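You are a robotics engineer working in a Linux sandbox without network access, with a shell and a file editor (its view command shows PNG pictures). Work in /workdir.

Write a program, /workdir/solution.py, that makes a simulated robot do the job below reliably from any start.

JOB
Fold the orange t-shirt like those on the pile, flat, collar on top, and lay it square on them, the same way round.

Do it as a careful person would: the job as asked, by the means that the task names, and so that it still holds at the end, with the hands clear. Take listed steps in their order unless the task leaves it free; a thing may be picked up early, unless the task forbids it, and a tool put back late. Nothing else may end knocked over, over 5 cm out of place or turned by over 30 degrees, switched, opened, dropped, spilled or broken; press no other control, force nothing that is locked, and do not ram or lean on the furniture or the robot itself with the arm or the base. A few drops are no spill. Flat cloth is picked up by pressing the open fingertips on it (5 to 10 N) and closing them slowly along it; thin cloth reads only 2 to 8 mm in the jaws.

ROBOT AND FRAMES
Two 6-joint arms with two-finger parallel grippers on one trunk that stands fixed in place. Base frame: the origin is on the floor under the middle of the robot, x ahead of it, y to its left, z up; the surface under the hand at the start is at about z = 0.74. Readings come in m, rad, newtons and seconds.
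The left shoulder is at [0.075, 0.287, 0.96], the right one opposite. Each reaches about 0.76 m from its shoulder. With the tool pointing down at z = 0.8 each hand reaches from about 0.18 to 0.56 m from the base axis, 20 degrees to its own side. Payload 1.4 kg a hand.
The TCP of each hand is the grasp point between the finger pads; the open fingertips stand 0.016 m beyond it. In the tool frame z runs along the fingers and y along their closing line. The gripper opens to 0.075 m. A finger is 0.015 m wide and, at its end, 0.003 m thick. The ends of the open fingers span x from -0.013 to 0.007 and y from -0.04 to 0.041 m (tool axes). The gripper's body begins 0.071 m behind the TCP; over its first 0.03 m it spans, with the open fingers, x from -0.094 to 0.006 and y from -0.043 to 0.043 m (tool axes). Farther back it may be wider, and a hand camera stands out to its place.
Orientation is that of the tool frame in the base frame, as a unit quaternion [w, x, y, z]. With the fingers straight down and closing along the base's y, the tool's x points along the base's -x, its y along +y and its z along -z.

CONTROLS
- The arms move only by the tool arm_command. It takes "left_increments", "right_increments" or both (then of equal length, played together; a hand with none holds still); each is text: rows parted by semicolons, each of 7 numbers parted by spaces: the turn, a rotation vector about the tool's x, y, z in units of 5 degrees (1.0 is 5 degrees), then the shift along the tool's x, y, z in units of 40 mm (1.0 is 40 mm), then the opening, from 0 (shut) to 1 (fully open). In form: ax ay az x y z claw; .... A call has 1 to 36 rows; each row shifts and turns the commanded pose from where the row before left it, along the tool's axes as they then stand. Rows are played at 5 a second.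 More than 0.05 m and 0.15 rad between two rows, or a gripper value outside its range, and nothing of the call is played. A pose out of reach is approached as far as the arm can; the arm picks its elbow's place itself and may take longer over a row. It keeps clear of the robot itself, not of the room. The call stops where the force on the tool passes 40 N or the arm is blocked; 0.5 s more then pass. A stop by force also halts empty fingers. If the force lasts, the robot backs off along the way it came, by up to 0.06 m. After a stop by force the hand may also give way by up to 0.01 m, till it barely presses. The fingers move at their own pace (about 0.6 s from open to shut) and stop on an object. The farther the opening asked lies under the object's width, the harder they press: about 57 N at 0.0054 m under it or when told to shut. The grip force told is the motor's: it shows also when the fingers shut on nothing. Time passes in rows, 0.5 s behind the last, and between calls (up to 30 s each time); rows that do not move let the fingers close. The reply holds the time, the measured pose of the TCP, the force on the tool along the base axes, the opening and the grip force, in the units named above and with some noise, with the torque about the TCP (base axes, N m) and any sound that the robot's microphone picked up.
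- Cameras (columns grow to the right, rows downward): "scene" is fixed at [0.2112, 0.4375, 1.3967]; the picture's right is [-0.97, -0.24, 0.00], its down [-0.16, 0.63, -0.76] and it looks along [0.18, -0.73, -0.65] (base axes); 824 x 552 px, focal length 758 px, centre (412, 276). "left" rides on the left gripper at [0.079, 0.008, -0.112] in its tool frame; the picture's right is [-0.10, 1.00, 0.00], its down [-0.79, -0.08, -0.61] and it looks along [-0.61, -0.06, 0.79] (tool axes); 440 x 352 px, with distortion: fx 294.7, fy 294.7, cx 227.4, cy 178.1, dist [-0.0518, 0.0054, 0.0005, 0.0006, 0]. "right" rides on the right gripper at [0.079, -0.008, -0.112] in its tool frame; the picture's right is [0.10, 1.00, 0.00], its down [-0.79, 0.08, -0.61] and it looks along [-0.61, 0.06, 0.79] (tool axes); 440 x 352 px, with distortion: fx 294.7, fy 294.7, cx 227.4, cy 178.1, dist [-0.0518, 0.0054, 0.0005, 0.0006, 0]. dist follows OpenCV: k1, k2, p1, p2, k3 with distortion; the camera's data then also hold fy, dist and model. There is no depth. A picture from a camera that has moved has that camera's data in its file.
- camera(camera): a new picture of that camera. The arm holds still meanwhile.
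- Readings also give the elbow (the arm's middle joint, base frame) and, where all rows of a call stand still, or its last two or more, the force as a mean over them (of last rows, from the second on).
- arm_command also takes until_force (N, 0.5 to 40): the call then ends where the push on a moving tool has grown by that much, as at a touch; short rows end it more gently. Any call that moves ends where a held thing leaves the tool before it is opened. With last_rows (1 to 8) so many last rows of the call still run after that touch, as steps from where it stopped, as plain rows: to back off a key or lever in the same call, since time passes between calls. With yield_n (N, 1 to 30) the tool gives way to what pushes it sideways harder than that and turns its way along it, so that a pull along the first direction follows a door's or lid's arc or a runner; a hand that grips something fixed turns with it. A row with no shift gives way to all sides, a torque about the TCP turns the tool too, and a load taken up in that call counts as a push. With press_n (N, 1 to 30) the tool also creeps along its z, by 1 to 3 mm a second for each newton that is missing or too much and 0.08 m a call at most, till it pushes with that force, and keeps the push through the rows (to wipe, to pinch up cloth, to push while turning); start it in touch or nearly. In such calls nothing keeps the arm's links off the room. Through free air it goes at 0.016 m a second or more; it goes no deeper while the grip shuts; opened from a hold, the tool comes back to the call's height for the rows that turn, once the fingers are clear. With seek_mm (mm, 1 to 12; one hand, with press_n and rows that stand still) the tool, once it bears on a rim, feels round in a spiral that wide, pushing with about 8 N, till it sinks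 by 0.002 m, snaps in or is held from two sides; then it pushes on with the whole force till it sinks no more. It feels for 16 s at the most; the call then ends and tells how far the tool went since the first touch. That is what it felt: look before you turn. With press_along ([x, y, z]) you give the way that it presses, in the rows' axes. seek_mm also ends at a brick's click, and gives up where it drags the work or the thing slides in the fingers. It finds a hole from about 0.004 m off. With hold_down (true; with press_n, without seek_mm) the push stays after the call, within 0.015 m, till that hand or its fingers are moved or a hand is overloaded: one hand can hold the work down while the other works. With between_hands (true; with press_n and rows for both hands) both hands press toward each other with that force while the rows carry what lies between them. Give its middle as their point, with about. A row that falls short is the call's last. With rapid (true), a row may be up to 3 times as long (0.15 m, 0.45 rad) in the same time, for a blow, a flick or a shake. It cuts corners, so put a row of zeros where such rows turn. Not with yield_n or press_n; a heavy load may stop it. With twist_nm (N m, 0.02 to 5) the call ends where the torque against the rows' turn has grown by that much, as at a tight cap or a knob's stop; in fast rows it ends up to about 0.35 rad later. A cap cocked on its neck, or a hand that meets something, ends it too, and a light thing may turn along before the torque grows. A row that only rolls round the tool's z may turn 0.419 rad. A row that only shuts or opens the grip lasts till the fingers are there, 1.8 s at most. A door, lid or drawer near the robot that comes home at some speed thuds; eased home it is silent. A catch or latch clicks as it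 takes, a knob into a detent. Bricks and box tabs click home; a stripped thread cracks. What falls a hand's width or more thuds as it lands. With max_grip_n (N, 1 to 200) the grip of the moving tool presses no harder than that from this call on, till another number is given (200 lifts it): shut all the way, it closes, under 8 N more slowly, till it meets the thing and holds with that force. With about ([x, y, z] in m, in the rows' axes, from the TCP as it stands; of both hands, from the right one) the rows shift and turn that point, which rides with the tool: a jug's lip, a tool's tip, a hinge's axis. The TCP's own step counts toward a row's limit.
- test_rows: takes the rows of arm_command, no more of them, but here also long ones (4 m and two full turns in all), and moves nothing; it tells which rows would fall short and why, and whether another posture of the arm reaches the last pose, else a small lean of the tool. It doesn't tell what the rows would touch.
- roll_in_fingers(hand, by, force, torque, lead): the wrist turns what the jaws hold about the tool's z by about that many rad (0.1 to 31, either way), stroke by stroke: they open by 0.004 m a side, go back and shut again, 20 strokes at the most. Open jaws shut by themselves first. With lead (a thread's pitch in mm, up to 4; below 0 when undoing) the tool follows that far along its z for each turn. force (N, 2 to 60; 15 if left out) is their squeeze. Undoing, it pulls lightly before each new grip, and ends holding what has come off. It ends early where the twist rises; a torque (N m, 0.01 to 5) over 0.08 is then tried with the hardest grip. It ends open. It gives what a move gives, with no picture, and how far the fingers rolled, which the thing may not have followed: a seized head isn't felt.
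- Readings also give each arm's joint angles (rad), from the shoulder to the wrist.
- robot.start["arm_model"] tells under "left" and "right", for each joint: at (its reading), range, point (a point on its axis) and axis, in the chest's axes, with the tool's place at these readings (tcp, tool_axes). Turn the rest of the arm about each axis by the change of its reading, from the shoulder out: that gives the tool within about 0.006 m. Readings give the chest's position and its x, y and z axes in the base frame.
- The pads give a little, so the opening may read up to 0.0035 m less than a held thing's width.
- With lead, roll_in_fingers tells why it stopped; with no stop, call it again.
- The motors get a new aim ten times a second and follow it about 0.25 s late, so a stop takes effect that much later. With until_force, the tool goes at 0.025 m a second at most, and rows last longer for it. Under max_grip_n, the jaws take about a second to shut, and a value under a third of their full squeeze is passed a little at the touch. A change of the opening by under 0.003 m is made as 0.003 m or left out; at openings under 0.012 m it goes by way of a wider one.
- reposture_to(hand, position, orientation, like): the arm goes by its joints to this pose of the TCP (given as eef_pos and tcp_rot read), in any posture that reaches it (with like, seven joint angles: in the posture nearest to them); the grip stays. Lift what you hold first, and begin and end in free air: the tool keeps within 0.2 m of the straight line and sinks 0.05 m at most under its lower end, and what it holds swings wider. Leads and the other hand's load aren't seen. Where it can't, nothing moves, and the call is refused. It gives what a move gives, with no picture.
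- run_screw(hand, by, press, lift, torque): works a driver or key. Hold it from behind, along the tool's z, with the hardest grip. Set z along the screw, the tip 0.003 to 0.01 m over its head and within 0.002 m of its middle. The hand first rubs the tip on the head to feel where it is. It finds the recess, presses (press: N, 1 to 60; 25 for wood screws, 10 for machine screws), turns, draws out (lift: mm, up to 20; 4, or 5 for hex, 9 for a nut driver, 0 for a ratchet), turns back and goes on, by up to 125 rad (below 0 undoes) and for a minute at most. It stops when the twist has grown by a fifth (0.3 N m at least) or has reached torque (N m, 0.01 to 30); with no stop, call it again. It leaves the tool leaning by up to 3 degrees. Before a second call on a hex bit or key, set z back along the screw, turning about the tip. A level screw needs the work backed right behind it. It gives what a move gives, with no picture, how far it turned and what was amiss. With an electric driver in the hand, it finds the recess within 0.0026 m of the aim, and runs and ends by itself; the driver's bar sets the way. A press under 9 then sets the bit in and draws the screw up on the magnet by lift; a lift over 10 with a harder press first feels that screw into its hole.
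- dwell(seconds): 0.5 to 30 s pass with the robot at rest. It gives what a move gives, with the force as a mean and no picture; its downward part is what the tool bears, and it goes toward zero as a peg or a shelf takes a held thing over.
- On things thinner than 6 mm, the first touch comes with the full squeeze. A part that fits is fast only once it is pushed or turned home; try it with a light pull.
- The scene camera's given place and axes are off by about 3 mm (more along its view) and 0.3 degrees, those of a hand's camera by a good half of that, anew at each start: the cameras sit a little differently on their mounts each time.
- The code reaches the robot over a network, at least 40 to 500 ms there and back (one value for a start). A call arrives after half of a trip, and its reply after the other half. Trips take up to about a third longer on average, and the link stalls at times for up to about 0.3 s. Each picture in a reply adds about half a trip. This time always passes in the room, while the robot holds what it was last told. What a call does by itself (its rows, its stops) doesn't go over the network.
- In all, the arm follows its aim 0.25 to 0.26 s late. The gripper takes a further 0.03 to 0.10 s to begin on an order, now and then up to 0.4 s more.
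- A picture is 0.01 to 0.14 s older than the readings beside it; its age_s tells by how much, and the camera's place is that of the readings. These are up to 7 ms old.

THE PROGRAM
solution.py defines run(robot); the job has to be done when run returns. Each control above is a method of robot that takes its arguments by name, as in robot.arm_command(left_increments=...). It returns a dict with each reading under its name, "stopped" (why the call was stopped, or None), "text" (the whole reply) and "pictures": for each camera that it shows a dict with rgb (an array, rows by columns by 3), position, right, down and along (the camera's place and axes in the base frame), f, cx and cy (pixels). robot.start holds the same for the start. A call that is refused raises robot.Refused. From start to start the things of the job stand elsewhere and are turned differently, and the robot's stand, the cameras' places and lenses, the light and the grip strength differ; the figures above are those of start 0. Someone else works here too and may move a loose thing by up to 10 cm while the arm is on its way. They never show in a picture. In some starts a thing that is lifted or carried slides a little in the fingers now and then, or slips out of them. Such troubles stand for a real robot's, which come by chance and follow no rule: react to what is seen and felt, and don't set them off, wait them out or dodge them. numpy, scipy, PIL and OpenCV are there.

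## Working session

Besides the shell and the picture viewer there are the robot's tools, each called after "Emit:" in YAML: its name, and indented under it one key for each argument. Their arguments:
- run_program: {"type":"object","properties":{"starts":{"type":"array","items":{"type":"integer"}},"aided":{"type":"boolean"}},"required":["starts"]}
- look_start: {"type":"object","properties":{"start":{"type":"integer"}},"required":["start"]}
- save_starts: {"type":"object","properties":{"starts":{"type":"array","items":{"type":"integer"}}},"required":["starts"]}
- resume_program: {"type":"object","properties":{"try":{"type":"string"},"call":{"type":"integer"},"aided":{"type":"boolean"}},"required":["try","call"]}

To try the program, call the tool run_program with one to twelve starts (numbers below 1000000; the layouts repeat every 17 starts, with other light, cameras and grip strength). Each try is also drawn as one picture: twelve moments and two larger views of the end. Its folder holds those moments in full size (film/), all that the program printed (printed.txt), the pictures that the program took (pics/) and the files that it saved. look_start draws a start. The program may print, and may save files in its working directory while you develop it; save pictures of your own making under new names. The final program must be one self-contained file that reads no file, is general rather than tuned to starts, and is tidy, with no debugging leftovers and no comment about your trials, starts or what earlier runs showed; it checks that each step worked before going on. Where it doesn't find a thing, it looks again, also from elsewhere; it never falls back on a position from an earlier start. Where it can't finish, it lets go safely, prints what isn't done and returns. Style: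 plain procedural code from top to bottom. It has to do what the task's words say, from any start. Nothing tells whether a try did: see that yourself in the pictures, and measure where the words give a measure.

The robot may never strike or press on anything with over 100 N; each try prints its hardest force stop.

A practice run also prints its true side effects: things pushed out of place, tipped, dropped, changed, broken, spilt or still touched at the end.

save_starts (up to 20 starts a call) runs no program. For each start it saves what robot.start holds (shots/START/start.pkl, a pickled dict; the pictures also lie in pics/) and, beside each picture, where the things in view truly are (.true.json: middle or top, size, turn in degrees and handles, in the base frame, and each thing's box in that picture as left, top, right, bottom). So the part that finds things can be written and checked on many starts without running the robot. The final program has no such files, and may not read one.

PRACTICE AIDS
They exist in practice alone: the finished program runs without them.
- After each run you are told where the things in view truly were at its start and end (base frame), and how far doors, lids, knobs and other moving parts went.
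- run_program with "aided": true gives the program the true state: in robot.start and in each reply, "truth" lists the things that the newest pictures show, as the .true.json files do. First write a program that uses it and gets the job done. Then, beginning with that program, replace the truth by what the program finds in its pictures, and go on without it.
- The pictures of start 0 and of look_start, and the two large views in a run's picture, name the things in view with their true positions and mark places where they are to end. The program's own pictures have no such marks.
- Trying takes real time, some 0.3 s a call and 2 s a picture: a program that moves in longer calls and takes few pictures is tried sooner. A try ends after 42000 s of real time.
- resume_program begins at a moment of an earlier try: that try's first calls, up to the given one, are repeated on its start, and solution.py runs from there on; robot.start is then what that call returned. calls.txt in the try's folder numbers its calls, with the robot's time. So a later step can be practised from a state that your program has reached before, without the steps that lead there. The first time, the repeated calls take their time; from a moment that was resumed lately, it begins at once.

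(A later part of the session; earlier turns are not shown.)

Emit:
run_program:
  starts: [34,40,41,42,43,44,47,49,21,22,33,48]
  aided: true

```text
start 34: the program ran to its end; ended at 255 s after 127 calls; force stops 0; side effects: none; picture: runs/059_start34/film.png
truly, at the start (base frame, m): orange t-shirt middle [0.457, -0.049, 0.742], its own corners (two of the hem, then the upper outer ends) [[0.19, -0.221, 0.742], [0.205, 0.144, 0.742], [0.594, 0.221, 0.743], [0.573, -0.328, 0.743]], the middle of its top edge [0.681, -0.057, 0.742], 100% lying open; folded blue t-shirt middle [0.383, 0.349, 0.771], turned -95.0 degrees; folded grey t-shirt middle [0.383, 0.346, 0.75], turned -96.0 degrees
truly, at the end (base frame, m): orange t-shirt middle [0.381, 0.338, 0.796], its own corners (two of the hem, then the upper outer ends) [[0.448, 0.331, 0.783], [0.483, 0.282, 0.797], [0.373, 0.331, 0.786], [0.353, 0.35, 0.792]], the middle of its top edge [0.484, 0.356, 0.784], 27% lying open; folded blue t-shirt middle [0.383, 0.349, 0.771], turned -95.0 degrees; folded grey t-shirt middle [0.383, 0.346, 0.75], turned -96.0 degrees
Trying again: the left hand has no hold of the shirt.
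[96] off [  -0.017   -0.066 -177.364]
[103] off [ 0.007 -0.009 -7.384]
[111] off gap 0.0066
[122] off pile [ 0.003 -0.004  3.847] [0.203 0.227]

start 40: the program ran to its end; ended at 257 s after 106 calls; force stops 0; side effects: none; picture: runs/059_start40/film.png
truly, at the start (base frame, m): orange t-shirt middle [0.501, -0.103, 0.742], its own corners (two of the hem, then the upper outer ends) [[0.242, -0.287, 0.742], [0.24, 0.078, 0.743], [0.626, 0.172, 0.743], [0.629, -0.377, 0.743]], the middle of its top edge [0.725, -0.102, 0.742], 100% lying open; folded blue t-shirt middle [0.526, 0.375, 0.771], turned -115.0 degrees; folded grey t-shirt middle [0.527, 0.379, 0.75], turned -116.0 degrees
truly, at the end (base frame, m): orange t-shirt middle [0.519, 0.357, 0.79], its own corners (two of the hem, then the upper outer ends) [[0.611, 0.345, 0.783], [0.601, 0.239, 0.792], [0.55, 0.345, 0.798], [0.534, 0.338, 0.787]], the middle of its top edge [0.629, 0.343, 0.791], 28% lying open; folded blue t-shirt middle [0.534, 0.386, 0.771], turned -115.0 degrees; folded grey t-shirt middle [0.527, 0.38, 0.75], turned -116.0 degrees
[78] off [  -0.004   -0.13  -154.487]
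[85] off [-0.001  0.001 -1.12 ]
[93] off gap 0.0068
[104] off pile [ 0.005 -0.006  6.98 ] [0.212 0.222]

start 41: the program ran to its end; ended at 288 s after 135 calls; force stops 0; side effects: none; picture: runs/059_start41/film.png
truly, at the start (base frame, m): orange t-shirt middle [0.456, -0.009, 0.742], its own corners (two of the hem, then the upper outer ends) [[0.211, -0.21, 0.742], [0.183, 0.154, 0.742], [0.562, 0.275, 0.743], [0.603, -0.273, 0.743]], the middle of its top edge [0.679, 0.008, 0.742], 100% lying open; folded blue t-shirt middle [0.435, 0.427, 0.771], turned -89.0 degrees; folded grey t-shirt middle [0.435, 0.429, 0.75], turned -90.0 degrees
truly, at the end (base frame, m): orange t-shirt middle [0.438, 0.429, 0.793], its own corners (two of the hem, then the upper outer ends) [[0.551, 0.466, 0.792], [0.561, 0.362, 0.789], [0.457, 0.468, 0.805], [0.422, 0.424, 0.793]], the middle of its top edge [0.547, 0.456, 0.791], 29% lying open; folded blue t-shirt middle [0.435, 0.428, 0.771], turned -89.0 degrees; folded grey t-shirt middle [0.435, 0.429, 0.75], turned -90.0 degrees
[76] off [  -0.116   -0.16  -175.755]
[83] off [ -0.013  -0.012 -27.331]
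[90] off [ -0.009  -0.008 -22.305]
[97] off [ -0.008  -0.007 -21.889]
[104] off [ -0.005  -0.004 -18.095]
[111] off [ -0.005  -0.004 -16.188]
[119] off gap 0.0067
[130] off pile [0.011 0.003 2.382] [0.224 0.228]

start 42: the program ran to its end; ended at 372 s after 194 calls; force stops 0; side effects: none; picture: runs/059_start42/film.png
truly, at the start (base frame, m): orange t-shirt middle [0.452, -0.016, 0.742], its own corners (two of the hem, then the upper outer ends) [[0.175, -0.171, 0.742], [0.212, 0.192, 0.742], [0.606, 0.244, 0.742], [0.55, -0.302, 0.742]], the middle of its top edge [0.675, -0.039, 0.742], 100% lying open; folded blue t-shirt middle [0.303, 0.45, 0.771], turned -76.0 degrees; folded grey t-shirt middle [0.306, 0.457, 0.75], turned -77.0 degrees
truly, at the end (base frame, m): orange t-shirt middle [0.475, -0.022, 0.747], its own corners (two of the hem, then the upper outer ends) [[0.221, -0.007, 0.75], [0.234, 0.066, 0.758], [0.58, -0.089, 0.757], [0.603, 0.01, 0.756]], the middle of its top edge [0.692, -0.068, 0.742], 54% lying open; folded blue t-shirt middle [0.303, 0.45, 0.771], turned -76.0 degrees; folded grey t-shirt middle [0.306, 0.457, 0.75], turned -77.0 degrees
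[68] !! ['stopped in row 5 (left hand): the held thing left the tool; the commanded pose is now the measured one']
Trying again: the arm fell short of its way (stopped in row 5 (left hand): the held thing left the tool; the commanded pose is now the measured one).
Trying again: the right hand has no hold of the shirt.
Trying again: the left hand has no hold of the shirt.
Trying again: the left hand has no hold of the shirt.
Trying again: the left hand has no hold of the shirt.
Trying again: the left hand has no hold of the shirt.
Trying again: the left hand has no hold of the shirt.
[194] EXC Trouble('the shirt is not folded') ['job:1075', 'fold:1033']

start 43: the program ran to its end; ended at 236 s after 107 calls; force stops 0; side effects: none; picture: runs/059_start43/film.png
truly, at the start (base frame, m): orange t-shirt middle [0.447, -0.016, 0.742], its own corners (two of the hem, then the upper outer ends) [[0.176, -0.181, 0.742], [0.2, 0.183, 0.742], [0.591, 0.25, 0.743], [0.556, -0.298, 0.743]], the middle of its top edge [0.67, -0.03, 0.742], 100% lying open
truly, at the end (base frame, m): orange t-shirt middle [0.499, 0.423, 0.795], its own corners (two of the hem, then the upper outer ends) [[0.572, 0.526, 0.793], [0.632, 0.424, 0.792], [0.506, 0.464, 0.787], [0.483, 0.421, 0.798]], the middle of its top edge [0.582, 0.492, 0.793], 28% lying open; folded blue t-shirt middle [0.502, 0.432, 0.771], turned -68.0 degrees; folded grey t-shirt middle [0.504, 0.435, 0.75], turned -70.0 degrees
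[76] off [ -0.288  -0.04  151.012]
[83] off [ 0.015 -0.002  3.821]
[91] off gap 0.0073
[102] off pile [ 0.002 -0.008  6.56 ] [0.221 0.228]

start 44: the program ran to its end; ended at 312 s after 151 calls; force stops 0; side effects: none; picture: runs/059_start44/film.png
truly, at the start (base frame, m): orange t-shirt middle [0.523, -0.108, 0.742], its own corners (two of the hem, then the upper outer ends) [[0.249, -0.268, 0.742], [0.279, 0.095, 0.742], [0.672, 0.155, 0.743], [0.627, -0.392, 0.742]], the middle of its top edge [0.746, -0.126, 0.742], 100% lying open; folded blue t-shirt middle [0.535, 0.381, 0.771], turned -108.0 degrees; folded grey t-shirt middle [0.535, 0.38, 0.75], turned -109.0 degrees
truly, at the end (base frame, m): orange t-shirt middle [0.533, 0.391, 0.796], its own corners (two of the hem, then the upper outer ends) [[0.666, 0.436, 0.783], [0.627, 0.298, 0.791], [0.526, 0.39, 0.786], [0.54, 0.428, 0.786]], the middle of its top edge [0.643, 0.396, 0.791], 29% lying open; folded blue t-shirt middle [0.535, 0.381, 0.771], turned -108.0 degrees; folded grey t-shirt middle [0.535, 0.38, 0.75], turned -109.0 degrees
[102] off [  -0.072   -0.156 -160.855]
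[109] off [ -0.011  -0.008 -16.46 ]
[116] off [ 0.    -0.005 -0.198]
[124] off gap 0.0048
Trying again: the left hand has not got all layers of the shirt.
[130] off [ 0.014 -0.016  1.431]
[138] off gap 0.0088
[149] off pile [0.005 0.007 6.321] [0.217 0.243]

start 47: the program ran to its end; ended at 276 s after 133 calls; force stops 0; side effects: none; picture: runs/059_start47/film.png
truly, at the start (base frame, m): orange t-shirt middle [0.542, -0.135, 0.742], its own corners (two of the hem, then the upper outer ends) [[0.253, -0.266, 0.742], [0.321, 0.093, 0.743], [0.717, 0.111, 0.742], [0.615, -0.428, 0.743]], the middle of its top edge [0.762, -0.177, 0.742], 100% lying open; folded blue t-shirt middle [0.427, 0.36, 0.771], turned -117.0 degrees; folded grey t-shirt middle [0.428, 0.365, 0.75], turned -118.0 degrees
truly, at the end (base frame, m): orange t-shirt middle [0.406, 0.34, 0.789], its own corners (two of the hem, then the upper outer ends) [[0.518, 0.337, 0.789], [0.479, 0.213, 0.777], [0.379, 0.314, 0.793], [0.384, 0.377, 0.786]], the middle of its top edge [0.508, 0.302, 0.789], 27% lying open; folded blue t-shirt middle [0.438, 0.374, 0.771], turned -118.0 degrees
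[102] off [   0.047   -0.096 -149.236]
[109] off [ 0.007 -0.011 -1.247]
[117] off gap 0.0064
[128] off pile [ 0.019 -0.015 -1.877] [0.224 0.224]

start 49: the program ran to its end; ended at 258 s after 106 calls; force stops 0; side effects: none; picture: runs/059_start49/film.png
truly, at the start (base frame, m): orange t-shirt middle [0.493, -0.005, 0.742], its own corners (two of the hem, then the upper outer ends) [[0.231, -0.184, 0.742], [0.236, 0.181, 0.743], [0.624, 0.267, 0.743], [0.616, -0.282, 0.743]], the middle of its top edge [0.717, -0.009, 0.742], 100% lying open; folded blue t-shirt middle [0.515, 0.451, 0.771], turned -72.0 degrees; folded grey t-shirt middle [0.517, 0.458, 0.75], turned -74.0 degrees
truly, at the end (base frame, m): orange t-shirt middle [0.512, 0.446, 0.789], its own corners (two of the hem, then the upper outer ends) [[0.606, 0.533, 0.795], [0.65, 0.437, 0.79], [0.533, 0.474, 0.787], [0.488, 0.44, 0.786]], the middle of its top edge [0.613, 0.497, 0.788], 28% lying open; folded blue t-shirt middle [0.508, 0.484, 0.771], turned -68.0 degrees
[75] off [ -0.293  -0.099 161.694]
[82] off [-0.017  0.001  3.886]
[90] off gap 0.007
[101] off pile [0.003 0.002 3.954] [0.23  0.213]

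start 21: the program ran to its end; ended at 285 s after 136 calls; force stops 0; side effects: none; picture: runs/059_start21/film.png
truly, at the start (base frame, m): orange t-shirt middle [0.507, 0.004, 0.742], its own corners (two of the hem, then the upper outer ends) [[0.251, -0.184, 0.742], [0.243, 0.18, 0.743], [0.628, 0.281, 0.743], [0.64, -0.268, 0.743]], the middle of its top edge [0.731, 0.009, 0.742], 100% lying open; folded blue t-shirt middle [0.45, 0.527, 0.771], turned -87.0 degrees; folded grey t-shirt middle [0.453, 0.53, 0.75], turned -88.0 degrees
truly, at the end (base frame, m): orange t-shirt middle [0.448, 0.522, 0.793], its own corners (two of the hem, then the upper outer ends) [[0.553, 0.581, 0.79], [0.571, 0.465, 0.798], [0.449, 0.545, 0.795], [0.418, 0.516, 0.787]], the middle of its top edge [0.562, 0.54, 0.79], 27% lying open; folded blue t-shirt middle [0.45, 0.547, 0.771], turned -84.0 degrees
[99] off [  -0.119   -0.237 -176.178]
[106] off [-0.008 -0.01  -9.59 ]
[113] off [ 0.002 -0.006  1.37 ]
[123] off gap 0.0069
[134] off pile [ 0.005 -0.     1.374] [0.221 0.223]

start 22: the program ran to its end; ended at 289 s after 131 calls; force stops 0; side effects: none; picture: runs/059_start22/film.png
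truly, at the start (base frame, m): orange t-shirt middle [0.437, -0.114, 0.742], its own corners (two of the hem, then the upper outer ends) [[0.185, -0.307, 0.742], [0.17, 0.058, 0.742], [0.552, 0.166, 0.743], [0.575, -0.383, 0.743]], the middle of its top edge [0.661, -0.105, 0.742], 100% lying open; folded blue t-shirt middle [0.362, 0.375, 0.771], turned -90.0 degrees; folded grey t-shirt middle [0.362, 0.376, 0.75], turned -92.0 degrees
truly, at the end (base frame, m): orange t-shirt middle [0.355, 0.372, 0.797], its own corners (two of the hem, then the upper outer ends) [[0.408, 0.367, 0.783], [0.462, 0.313, 0.797], [0.39, 0.399, 0.802], [0.335, 0.383, 0.793]], the middle of its top edge [0.452, 0.377, 0.783], 26% lying open; folded blue t-shirt middle [0.362, 0.375, 0.771], turned -90.0 degrees; folded grey t-shirt middle [0.362, 0.376, 0.75], turned -92.0 degrees
[79] off [ -0.046  -0.109 174.611]
[86] off [0.023 0.    2.481]
[94] off gap 0.0043
Trying again: the left hand has not got all layers of the shirt.
[100] off [ 0.031 -0.005 -2.241]
[107] off [ 0.028 -0.    -1.123]
[115] off gap 0.0062
[126] off pile [-0.008 -0.002  1.526] [0.216 0.23 ]

start 33: the program ran to its end; ended at 386 s after 181 calls; force stops 0; side effects: none; picture: runs/059_start33/film.png
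truly, at the start (base frame, m): orange t-shirt middle [0.457, -0.112, 0.742], its own corners (two of the hem, then the upper outer ends) [[0.193, -0.289, 0.742], [0.201, 0.075, 0.742], [0.589, 0.159, 0.743], [0.578, -0.389, 0.742]], the middle of its top edge [0.681, -0.117, 0.742], 100% lying open; folded blue t-shirt middle [0.356, 0.334, 0.771], turned -98.0 degrees; folded grey t-shirt middle [0.357, 0.328, 0.75], turned -100.0 degrees
truly, at the end (base frame, m): orange t-shirt middle [0.504, 0.01, 0.746], its own corners (two of the hem, then the upper outer ends) [[0.259, -0.01, 0.752], [0.257, 0.054, 0.753], [0.628, -0.029, 0.75], [0.617, 0.058, 0.759]], the middle of its top edge [0.725, 0.004, 0.742], 55% lying open; folded blue t-shirt middle [0.356, 0.334, 0.771], turned -98.0 degrees; folded grey t-shirt middle [0.357, 0.328, 0.75], turned -100.0 degrees
[69] !! ['stopped in row 4 (right hand): the held thing left the tool; the commanded pose is now the measured one']
Trying again: the arm fell short of its way (stopped in row 4 (right hand): the held thing left the tool; the commanded pose is now the measured one).
Trying again: the left hand has no hold of the shirt.
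Trying again: the right hand has no hold of the shirt.
Trying again: the right hand has no hold of the shirt.
Trying again: the right hand has no hold of the shirt.
[181] EXC Trouble('the shirt is not folded') ['job:1075', 'fold:1033']

start 48: the program ran to its end; ended at 288 s after 137 calls; force stops 0; side effects: none; picture: runs/059_start48/film.png
truly, at the start (base frame, m): orange t-shirt middle [0.443, -0.125, 0.742], its own corners (two of the hem, then the upper outer ends) [[0.194, -0.322, 0.742], [0.173, 0.043, 0.743], [0.554, 0.157, 0.743], [0.585, -0.391, 0.743]], the middle of its top edge [0.667, -0.112, 0.742], 100% lying open; folded blue t-shirt middle [0.461, 0.351, 0.771], turned -99.0 degrees; folded grey t-shirt middle [0.462, 0.345, 0.75], turned -100.0 degrees
truly, at the end (base frame, m): orange t-shirt middle [0.442, 0.348, 0.796], its own corners (two of the hem, then the upper outer ends) [[0.554, 0.346, 0.783], [0.599, 0.278, 0.769], [0.444, 0.381, 0.807], [0.388, 0.334, 0.786]], the middle of its top edge [0.509, 0.354, 0.791], 27% lying open; folded blue t-shirt middle [0.461, 0.352, 0.771], turned -98.0 degrees; folded grey t-shirt middle [0.462, 0.345, 0.75], turned -100.0 degrees
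Trying again: the right hand has no hold of the shirt.
[87] !! ['stopped in row 17 (right hand): the held thing left the tool; the commanded pose is now the measured one']
Trying again: the arm fell short of its way (stopped in row 17 (right hand): the held thing left the tool; the commanded pose is now the measured one).
[99] off [  -0.045   -0.08  -170.326]
[106] off [ -0.025  -0.019 -27.927]
[113] off [-0.008 -0.001 -0.251]
[121] off gap 0.0078
[132] off pile [-0.01  -0.002  5.73 ] [0.231 0.212]
```

```bash
cd /workdir/dev; ls; ls src; wc -l src/*.py; ls /workdir | head -50
```

```text
camerr.py
crop.py
e1.py
e2.py
e3.py
ed.py
env.py
fake.py
fin.py
fins.py
gm_left.npy
gm_right.npy
kin.py
lb.py
lg.sh
lib.py
lib0.py
lib1.py
lib2.py
log.pkl
mk.sh
mont.py
old
ov.py
src
state.pkl
t.py
t10.py
t11.py
t12.py
t13.py
t14.py
t15.py
t16.py
t17.py
t18.py
t19.py
t2.py
t20.py
t21.py
t22.py
t23.py
t24.py
t25.py
t3.py
t4.py
t5.py
t6.py
t7.py
t8.py
t9.py
vis0.py
a_arm.py
b_see.py
c_cloth.py
d_job.py
dbg.py
x50.py
x51.py
x52.py
x53.py
  325 src/a_arm.py
  299 src/b_see.py
  113 src/c_cloth.py
  339 src/d_job.py
   64 src/dbg.py
   35 src/x50.py
   36 src/x51.py
   36 src/x52.py
   27 src/x53.py
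 1274 total
dev
pics
runs
shots
solution.py
start0
```

```bash
cd /workdir/dev; cat src/a_arm.py
```

```text
from contextlib import suppress

import cv2
import numpy as np
from scipy.linalg import block_diag
from scipy.spatial.transform import Rotation

HANDS = ("left", "right")
SIDE = {"left": 1, "right": -1}
OTHER = {"left": "right", "right": "left"}
TABLE = 0.74
PILE_TOP = TABLE + 0.041
OPEN = 0.075
UP = np.array([0.0, 0.0, 1.0])

state = {}


class Trouble(Exception):
    """A step has failed; the text tells what is not done."""


# ---------------------------------------------------------------- geometry

def turn(vector):
    return Rotation.from_rotvec(vector).as_matrix()


def heading(degrees):
    return np.array([np.cos(np.radians(degrees)), np.sin(np.radians(degrees)), 0.0])


def bearing(vector):
    return np.degrees(np.arctan2(vector[1], vector[0]))


def wrapped(angle):
    return (angle + np.pi) % (2 * np.pi) - np.pi


def unit(vector):
    return vector / (np.linalg.norm(vector, axis=-1, keepdims=True) + 1e-12)


def tool(yaw, tilt=0.0, toward=None):
    """Fingers down and closing across the heading yaw; their tips lean by tilt toward a heading."""
    axis = heading((yaw if toward is None else toward) - 90)
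    return turn(np.radians(tilt) * axis) @ turn(np.radians(yaw) * UP) @ np.diag([-1.0, 1.0, -1.0])


def placed(outline, frame):
    """An outline's points on the table for a frame (x, y, yaw in rad, scale)."""
    c, s = np.cos(frame[2]), np.sin(frame[2])
    return frame[:2] + frame[3] * np.asarray(outline) @ np.array([[c, s], [-s, c]])


def within(points, frame):
    """Points on the table as along and across a frame."""
    return placed(np.asarray(points)[..., :2] - frame[:2], np.array([0, 0, -frame[2], 1]))


def blend(a, b, share):
    return a @ turn(share * Rotation.from_matrix(a.T @ b).as_rotvec())


# ---------------------------------------------------------------- the arms' build

UPPER_ARM, FOREARM, FOREARM_BEND = 0.264, 0.2523, 0.2409
WRIST, HAND_LENGTH, HAND_OFFSET = 0.074, 0.1664, 0.0439
# Balls that stand for the hand: x, y, z (tool axes), radius, and the way that they follow the opening.
HAND_BALLS = np.array([[x, s * y, z, radius, s * follows] for s in (-1, 1) for x, y, z, radius, follows in (
    (0.003, 0.002, 0.011, 0.01, 0.5), (-0.002, 0.018, -0.02, 0.012, 0.5), (-0.062, 0.023, -0.057, 0.008, 0.5),
    (-0.004, 0.051, -0.053, 0.014, 0), (-0.085, 0.051, -0.068, 0.012, 0))]
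    + [[-0.05, 0, -0.11, 0.028, 0], [-0.046, 0, -0.17, 0.036, 0], [0.089, 0, -0.125, 0.012, 0], [0.028, 0, -0.115, 0.013, 0]])
FINGERTIPS = [0, 5]
SAG = np.array([0, 0.01, 0, 0.025, 0, 0])
STAND_FRONT, STAND_TOP = 0.163, 0.864
WALL_RANGE = 0.56, 0.69


def shoulder(hand):
    return np.array([0.06, 0.3 * SIDE[hand], 0.96])


def joints(hand, position, axes):
    """Joint angles for tool poses, and how far the elbow has to stretch."""
    x, y, z = axes[..., 0], axes[..., 1], axes[..., 2]
    wrist = position - HAND_LENGTH * z - HAND_OFFSET * x - shoulder(hand)
    swing = np.arctan2(wrist[..., 1], wrist[..., 0])
    c, s = np.cos(swing), np.sin(swing)
    pitch = np.arctan2(-z[..., 2], z[..., 0] * c + z[..., 1] * s)
    yaw = np.arcsin(np.clip(z[..., 1] * c - z[..., 0] * s, -1, 1))
    back = np.stack([np.sin(pitch) * c, np.sin(pitch) * s, np.cos(pitch)], -1)
    roll = np.arctan2((y * back).sum(-1), -(x * back).sum(-1))
    out = np.hypot(wrist[..., 0], wrist[..., 1]) - 0.02 - WRIST * np.cos(pitch)
    high = wrist[..., 2] + WRIST * np.sin(pitch)
    stretch = np.hypot(out, high)
    span, rise = np.clip(stretch, 0.05, UPPER_ARM + FOREARM - 1e-6), np.arctan2(high, out)
    upper = rise + np.arccos(np.clip((UPPER_ARM ** 2 + span ** 2 - FOREARM ** 2) / (2 * UPPER_ARM * span), -1, 1))
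    fore = rise - np.arccos(np.clip((FOREARM ** 2 + span ** 2 - UPPER_ARM ** 2) / (2 * FOREARM * span), -1, 1))
    fore = fore - FOREARM_BEND
    return np.stack([swing, np.pi / 2 - upper, upper - fore, pitch + fore, yaw, roll], -1), stretch


def links_of(hand, angles):
    """The places of shoulder, elbow and wrist, the way the wrist points, and the normal of the arm's plane."""
    swing, lift, elbow, pitch = (angles[..., k, None] for k in range(4))
    out = np.cos(swing) * [1, 0, 0] + np.sin(swing) * [0, 1, 0]
    upper = np.pi / 2 - lift
    fore = upper - elbow
    ways = [np.cos(a) * out + np.sin(a) * UP for a in (upper, fore + FOREARM_BEND, fore - pitch)]
    root = shoulder(hand) + 0.02 * out
    bend = root + UPPER_ARM * ways[0]
    return root, bend, bend + FOREARM * ways[1], ways[2], np.cross(UP, out)


def tool_pose(hand, angles):
    """Tool poses for joint angles."""
    _, _, wrist, way, across = links_of(hand, angles)
    yaw, roll = angles[..., 4, None], angles[..., 5, None]
    back = np.cross(way, across)
    z = np.cos(yaw) * way + np.sin(yaw) * across
    x = -np.cos(roll) * back + np.sin(roll) * np.cross(back, z)
    return wrist + WRIST * way + HAND_LENGTH * z + HAND_OFFSET * x, np.stack([x, np.cross(z, x), z], -1)


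def balls_of(hand, position, axes, gap):
    """Centres and radii of balls that fill the hand and the arm, for true poses, as the controller sees them."""
    angles = joints(hand, position - state["local"][hand], axes)[0] - state["offsets"][hand]
    position, axes = tool_pose(hand, angles)
    local = HAND_BALLS[:, :3] + np.multiply.outer(gap, HAND_BALLS[:, 4:] * [0, 1, 0])
    root, bend, wrist, way, across = links_of(hand, angles)
    arm = [(wrist, 0.03), (wrist + WRIST * way + 0.063 * np.cross(way, across), 0.036), (bend, 0.07)]
    arm += [(bend + f * (wrist - bend), 0.045) for f in (0.25, 0.5, 0.75)]
    arm += [(bend + f * (root - bend), 0.045) for f in (0.25, 0.5)]
    centres = np.concatenate([position[..., None, :] + np.einsum("...ij,...kj->...ki", axes, local),
                              np.stack([centre for centre, _ in arm], -2)], -2)
    return centres, np.r_[HAND_BALLS[:, 3], [radius for _, radius in arm]]


def overlaps(a, b):
    """By how many metres each pair from two sets of balls is closer than it should be."""
    apart = np.linalg.norm(a[0][..., :, None, :] - b[0][..., None, :, :], axis=-1)
    return (0.018 + a[1][:, None] + b[1] - apart).reshape(*apart.shape[:-2], -1)


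def shifted(hand, position, axes, offsets):
    """The pose that results when the joints stand off by these angles."""
    angles = joints(hand, position, axes)[0]
    (p0, r0), (p1, r1) = tool_pose(hand, angles), tool_pose(hand, angles + offsets)
    return position + p1 - p0, r1 @ np.swapaxes(r0, -1, -2) @ axes


def strains(hand, position, axes, gap):
    """By how many metres true poses overstep the arm's reach, its joints' ends, the stand, table, pile and wall."""
    angles, stretch = joints(hand, position - state["local"][hand], axes)
    angles = angles - state["offsets"][hand]
    centres, radii = balls = balls_of(hand, position, axes, gap)
    front, top = centres[..., 0] - STAND_FRONT - 0.004, centres[..., 2] - STAND_TOP - 0.009
    stand = np.where((front > 0) & (top > 0), np.hypot(front, top), np.maximum(front, top))
    table = np.delete(TABLE - 0.004 + radii - centres[..., 2], FINGERTIPS, -1)
    if "pile" in state:
        beyond = np.abs(within(centres[..., :len(HAND_BALLS), :], state["pile"]["frame"])) - state["pile"]["outline"][2]
        beyond = np.concatenate([beyond, centres[..., :len(HAND_BALLS), 2:] - PILE_TOP], -1)
        clear = np.linalg.norm(np.maximum(beyond, 0), axis=-1) + np.minimum(beyond.max(-1), 0)
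        wall = np.clip(state["pile"]["frame"][1] + 0.19, *WALL_RANGE)
        table = np.concatenate([table, HAND_BALLS[:, 3] - 0.004 - clear, centres[..., 1] + radii - wall], -1)
    reach = np.stack([0.19 - stretch, stretch - 0.508, 0.2 * (-1.2 - angles[..., 1])], -1)
    return np.concatenate([reach, 0.2 * (np.abs(angles[..., 3:]) - [1.5, 1.45, 2.0]), radii - stand, table], -1), balls


def tcp_for(tip, axes, gap=0.0):
    """The TCP that puts the middle between the fingertips over tip, their lowest corner at its height."""
    lever = axes @ np.array([-0.003, 0, 0.016])
    lever[..., 2] -= 0.01 * np.abs(axes[..., 2, 0]) + (gap / 2 + 0.002) * np.abs(axes[..., 2, 1])
    return tip - lever


def tip_of(pose):
    return pose[0] - tcp_for(np.zeros(3), pose[1], pose[2])


def plan(goals, weights=None, smooth=1.0):
    """Poses for each hand's list of (tip, axes, gap) goals, turned no more than reach and room call for.

    A hand's weights tell how much a turn about the vertical, the tool's x and the tool's y is shunned.
    """
    hands, count = list(goals), max(len(path) for path in goals.values())
    tips, wanted, gaps = ({hand: np.array([path[min(k, len(path) - 1)][part] for k in range(count)])
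                           for hand, path in goals.items()} for part in range(3))
    size = 3 * len(hands)

    def poses_of(turns):
        poses = {}
        for k, hand in enumerate(hands):
            yaw, lean, tilt = (turn((turns[..., 3 * k + i, None] * axis).reshape(-1, 3)).reshape(*turns.shape[:-1], 3, 3)
                               for i, axis in enumerate((UP, [1, 0, 0], [0, 1, 0])))
            axes = yaw @ wanted[hand] @ lean @ tilt
            poses[hand] = tcp_for(tips[hand], axes, gaps[hand]), axes, gaps[hand]
        return poses

    def faults_of(turns):
        faults, balls = zip(*[strains(hand, *pose) for hand, pose in poses_of(turns).items()])
        return np.concatenate(faults + ((overlaps(*balls),) if len(balls) == 2 else ()), -1)

    prior = np.kron(np.eye(count), np.diag(np.ravel([(weights or {}).get(hand, (1, 1, 1)) for hand in hands]) ** 2))
    steps = np.kron(np.diff(np.eye(count), axis=0), np.eye(size))
    prior = prior + smooth ** 2 * steps.T @ steps
    turns = np.zeros((count, size))
    for round_ in range(45):
        faults = faults_of(turns + 1e-4 * np.eye(size + 1, size, -1)[:, None])
        softness = 0.0012 + 0.01 * 0.85 ** round_
        costs = 0.15 * np.logaddexp(0, faults / softness)
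        slopes = (costs[1:] - costs[0]) / 1e-4
        normal = prior + block_diag(*np.einsum("ink,jnk->nij", slopes, slopes))
        step = -np.linalg.solve(normal, prior @ turns.ravel() + np.einsum("ink,nk->ni", slopes, costs[0]).ravel())
        turns += 0.6 * step.reshape(count, size) / max(1, np.abs(step).max() / 0.25)
    worst = faults_of(turns).max(-1)
    if worst.max() > 0.004:
        raise Trouble("out of reach: " + ", ".join(f"{hand} hand at {tips[hand][worst.argmax()].round(2)}" for hand in hands))
    return {hand: list(zip(*poses)) for hand, poses in poses_of(turns).items()}


def pose_near(hand, tip, axes, gap=0.0):
    return plan({hand: [(tip, axes, gap)]})[hand][0]


# ---------------------------------------------------------------- moving

def read_pose(hand):
    w, x, y, z = state["reply"][hand + "_tcp_rot"]
    return np.array(state["reply"][hand + "_eef_pos"]), Rotation.from_quat([x, y, z, w]).as_matrix()


def gap_of(hand):
    return state["reply"][hand + "_finger_gap"]


def true_pose(hand):
    position, axes = shifted(hand, *read_pose(hand), state["offsets"][hand])
    return position + state["local"][hand], axes, gap_of(hand)


def to_command(hand, pose):
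    position, axes = shifted(hand, pose[0] - state["local"][hand], pose[1], -state["offsets"][hand])
    return position + state["push"][hand], axes, pose[2]


def aim_of(hand):
    """The true pose that the hand was last sent to."""
    position, axes, gap = state["command"][hand]
    position, axes = shifted(hand, position - state["push"][hand], axes, state["offsets"][hand])
    return position + state["local"][hand], axes, gap


def rows_between(a, b, step):
    angle = Rotation.from_matrix(a[1].T @ b[1]).magnitude()
    return max(1, int(np.ceil(max(np.linalg.norm(b[0] - a[0]) / step, angle / 0.145) - 0.02)))


def move(paths, step=0.04):
    """Lead the hands through their lists of true poses (TCP, axes, gap), in step with each other."""
    length = max(len(path) for path in paths.values())
    poses = {hand: [state["command"][hand]] for hand in paths}
    for k in range(length):
        goals = {hand: to_command(hand, path[min(k, len(path) - 1)]) for hand, path in paths.items()}
        count = max(rows_between(poses[hand][-1], goals[hand], step) for hand in paths)
        for hand, b in goals.items():
            a = poses[hand][-1]
            poses[hand] += [(a[0] + (b[0] - a[0]) * f, blend(a[1], b[1], f), a[2] + (b[2] - a[2]) * f)
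                            for f in np.arange(1, count + 1) / count]
    for first in range(0, len(next(iter(poses.values()))) - 1, 36):
        rows = {}
        for hand in paths:
            part = poses[hand][first:first + 37]
            rows[hand + "_increments"] = ";".join(row_text(a, b) for a, b in zip(part, part[1:]))
            state["command"][hand] = part[-1]
        reply = state["reply"] = state["robot"].arm_command(**rows)
        short = max(np.linalg.norm(read_pose(hand)[0] - state["command"][hand][0]) for hand in paths)
        if reply["stopped"] or ("out of reach" in reply["text"] and short > 0.02):
            for hand in paths:
                state["command"][hand] = (*read_pose(hand), state["command"][hand][2])
            raise Trouble(f"the arm fell short of its way ({reply['stopped'] or 'out of reach'})")


def row_text(a, b):
    angles = np.degrees(Rotation.from_matrix(a[1].T @ b[1]).as_rotvec()) / 5
    shift = a[1].T @ (b[0] - a[0]) / 0.04
    return " ".join(f"{value:.5f}" for value in (*angles, *shift, np.clip(b[2] / OPEN, 0, 1)))


def travel(goals):
    """Take empty hands to these poses by evenly turning joints, keeping them off the table."""
    paths = {}
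    for hand, goal in goals.items():
        state["local"][hand], state["push"][hand] = np.zeros(3), np.zeros(3)
        start = aim_of(hand)
        a, b = joints(hand, *start[:2])[0], joints(hand, *goal[:2])[0]
        positions, axes = tool_pose(hand, a + (b - a) * np.linspace(0, 1, 121)[1:-1, None])
        lowest = min(start[0][2], goal[0][2], 0.9)
        paths[hand] = [start] + [(np.maximum(p, [-1, -1, lowest]), r, goal[2]) for p, r in zip(positions, axes)] + [goal]
    keep = [0]
    for k in range(1, 120):
        if any(rows_between(path[keep[-1]], path[k + 1], 0.045) > 1 for path in paths.values()):
            keep.append(k)
    move({hand: [path[k] for k in keep[1:] + [120]] for hand, path in paths.items()}, 0.048)


def parked(hand):
    return np.array([0.3, 0.45 * SIDE[hand], 0.95]), tool(20 * SIDE[hand], 15), OPEN


def park(hands=HANDS):
    away = [hand for hand in hands if np.linalg.norm(aim_of(hand)[0] - parked(hand)[0]) > 0.03]
    if away:
        travel({hand: parked(hand) for hand in away})


def begin(robot):
    state.update(robot=robot, reply=robot.start, offsets={}, local={}, push={}, command={}, repeats=0)
    for hand in HANDS:
        state["offsets"][hand] = SAG.copy()
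        state["local"][hand], state["push"][hand] = np.zeros(3), np.zeros(3)
        state["command"][hand] = (*read_pose(hand), min(gap_of(hand), OPEN))
```

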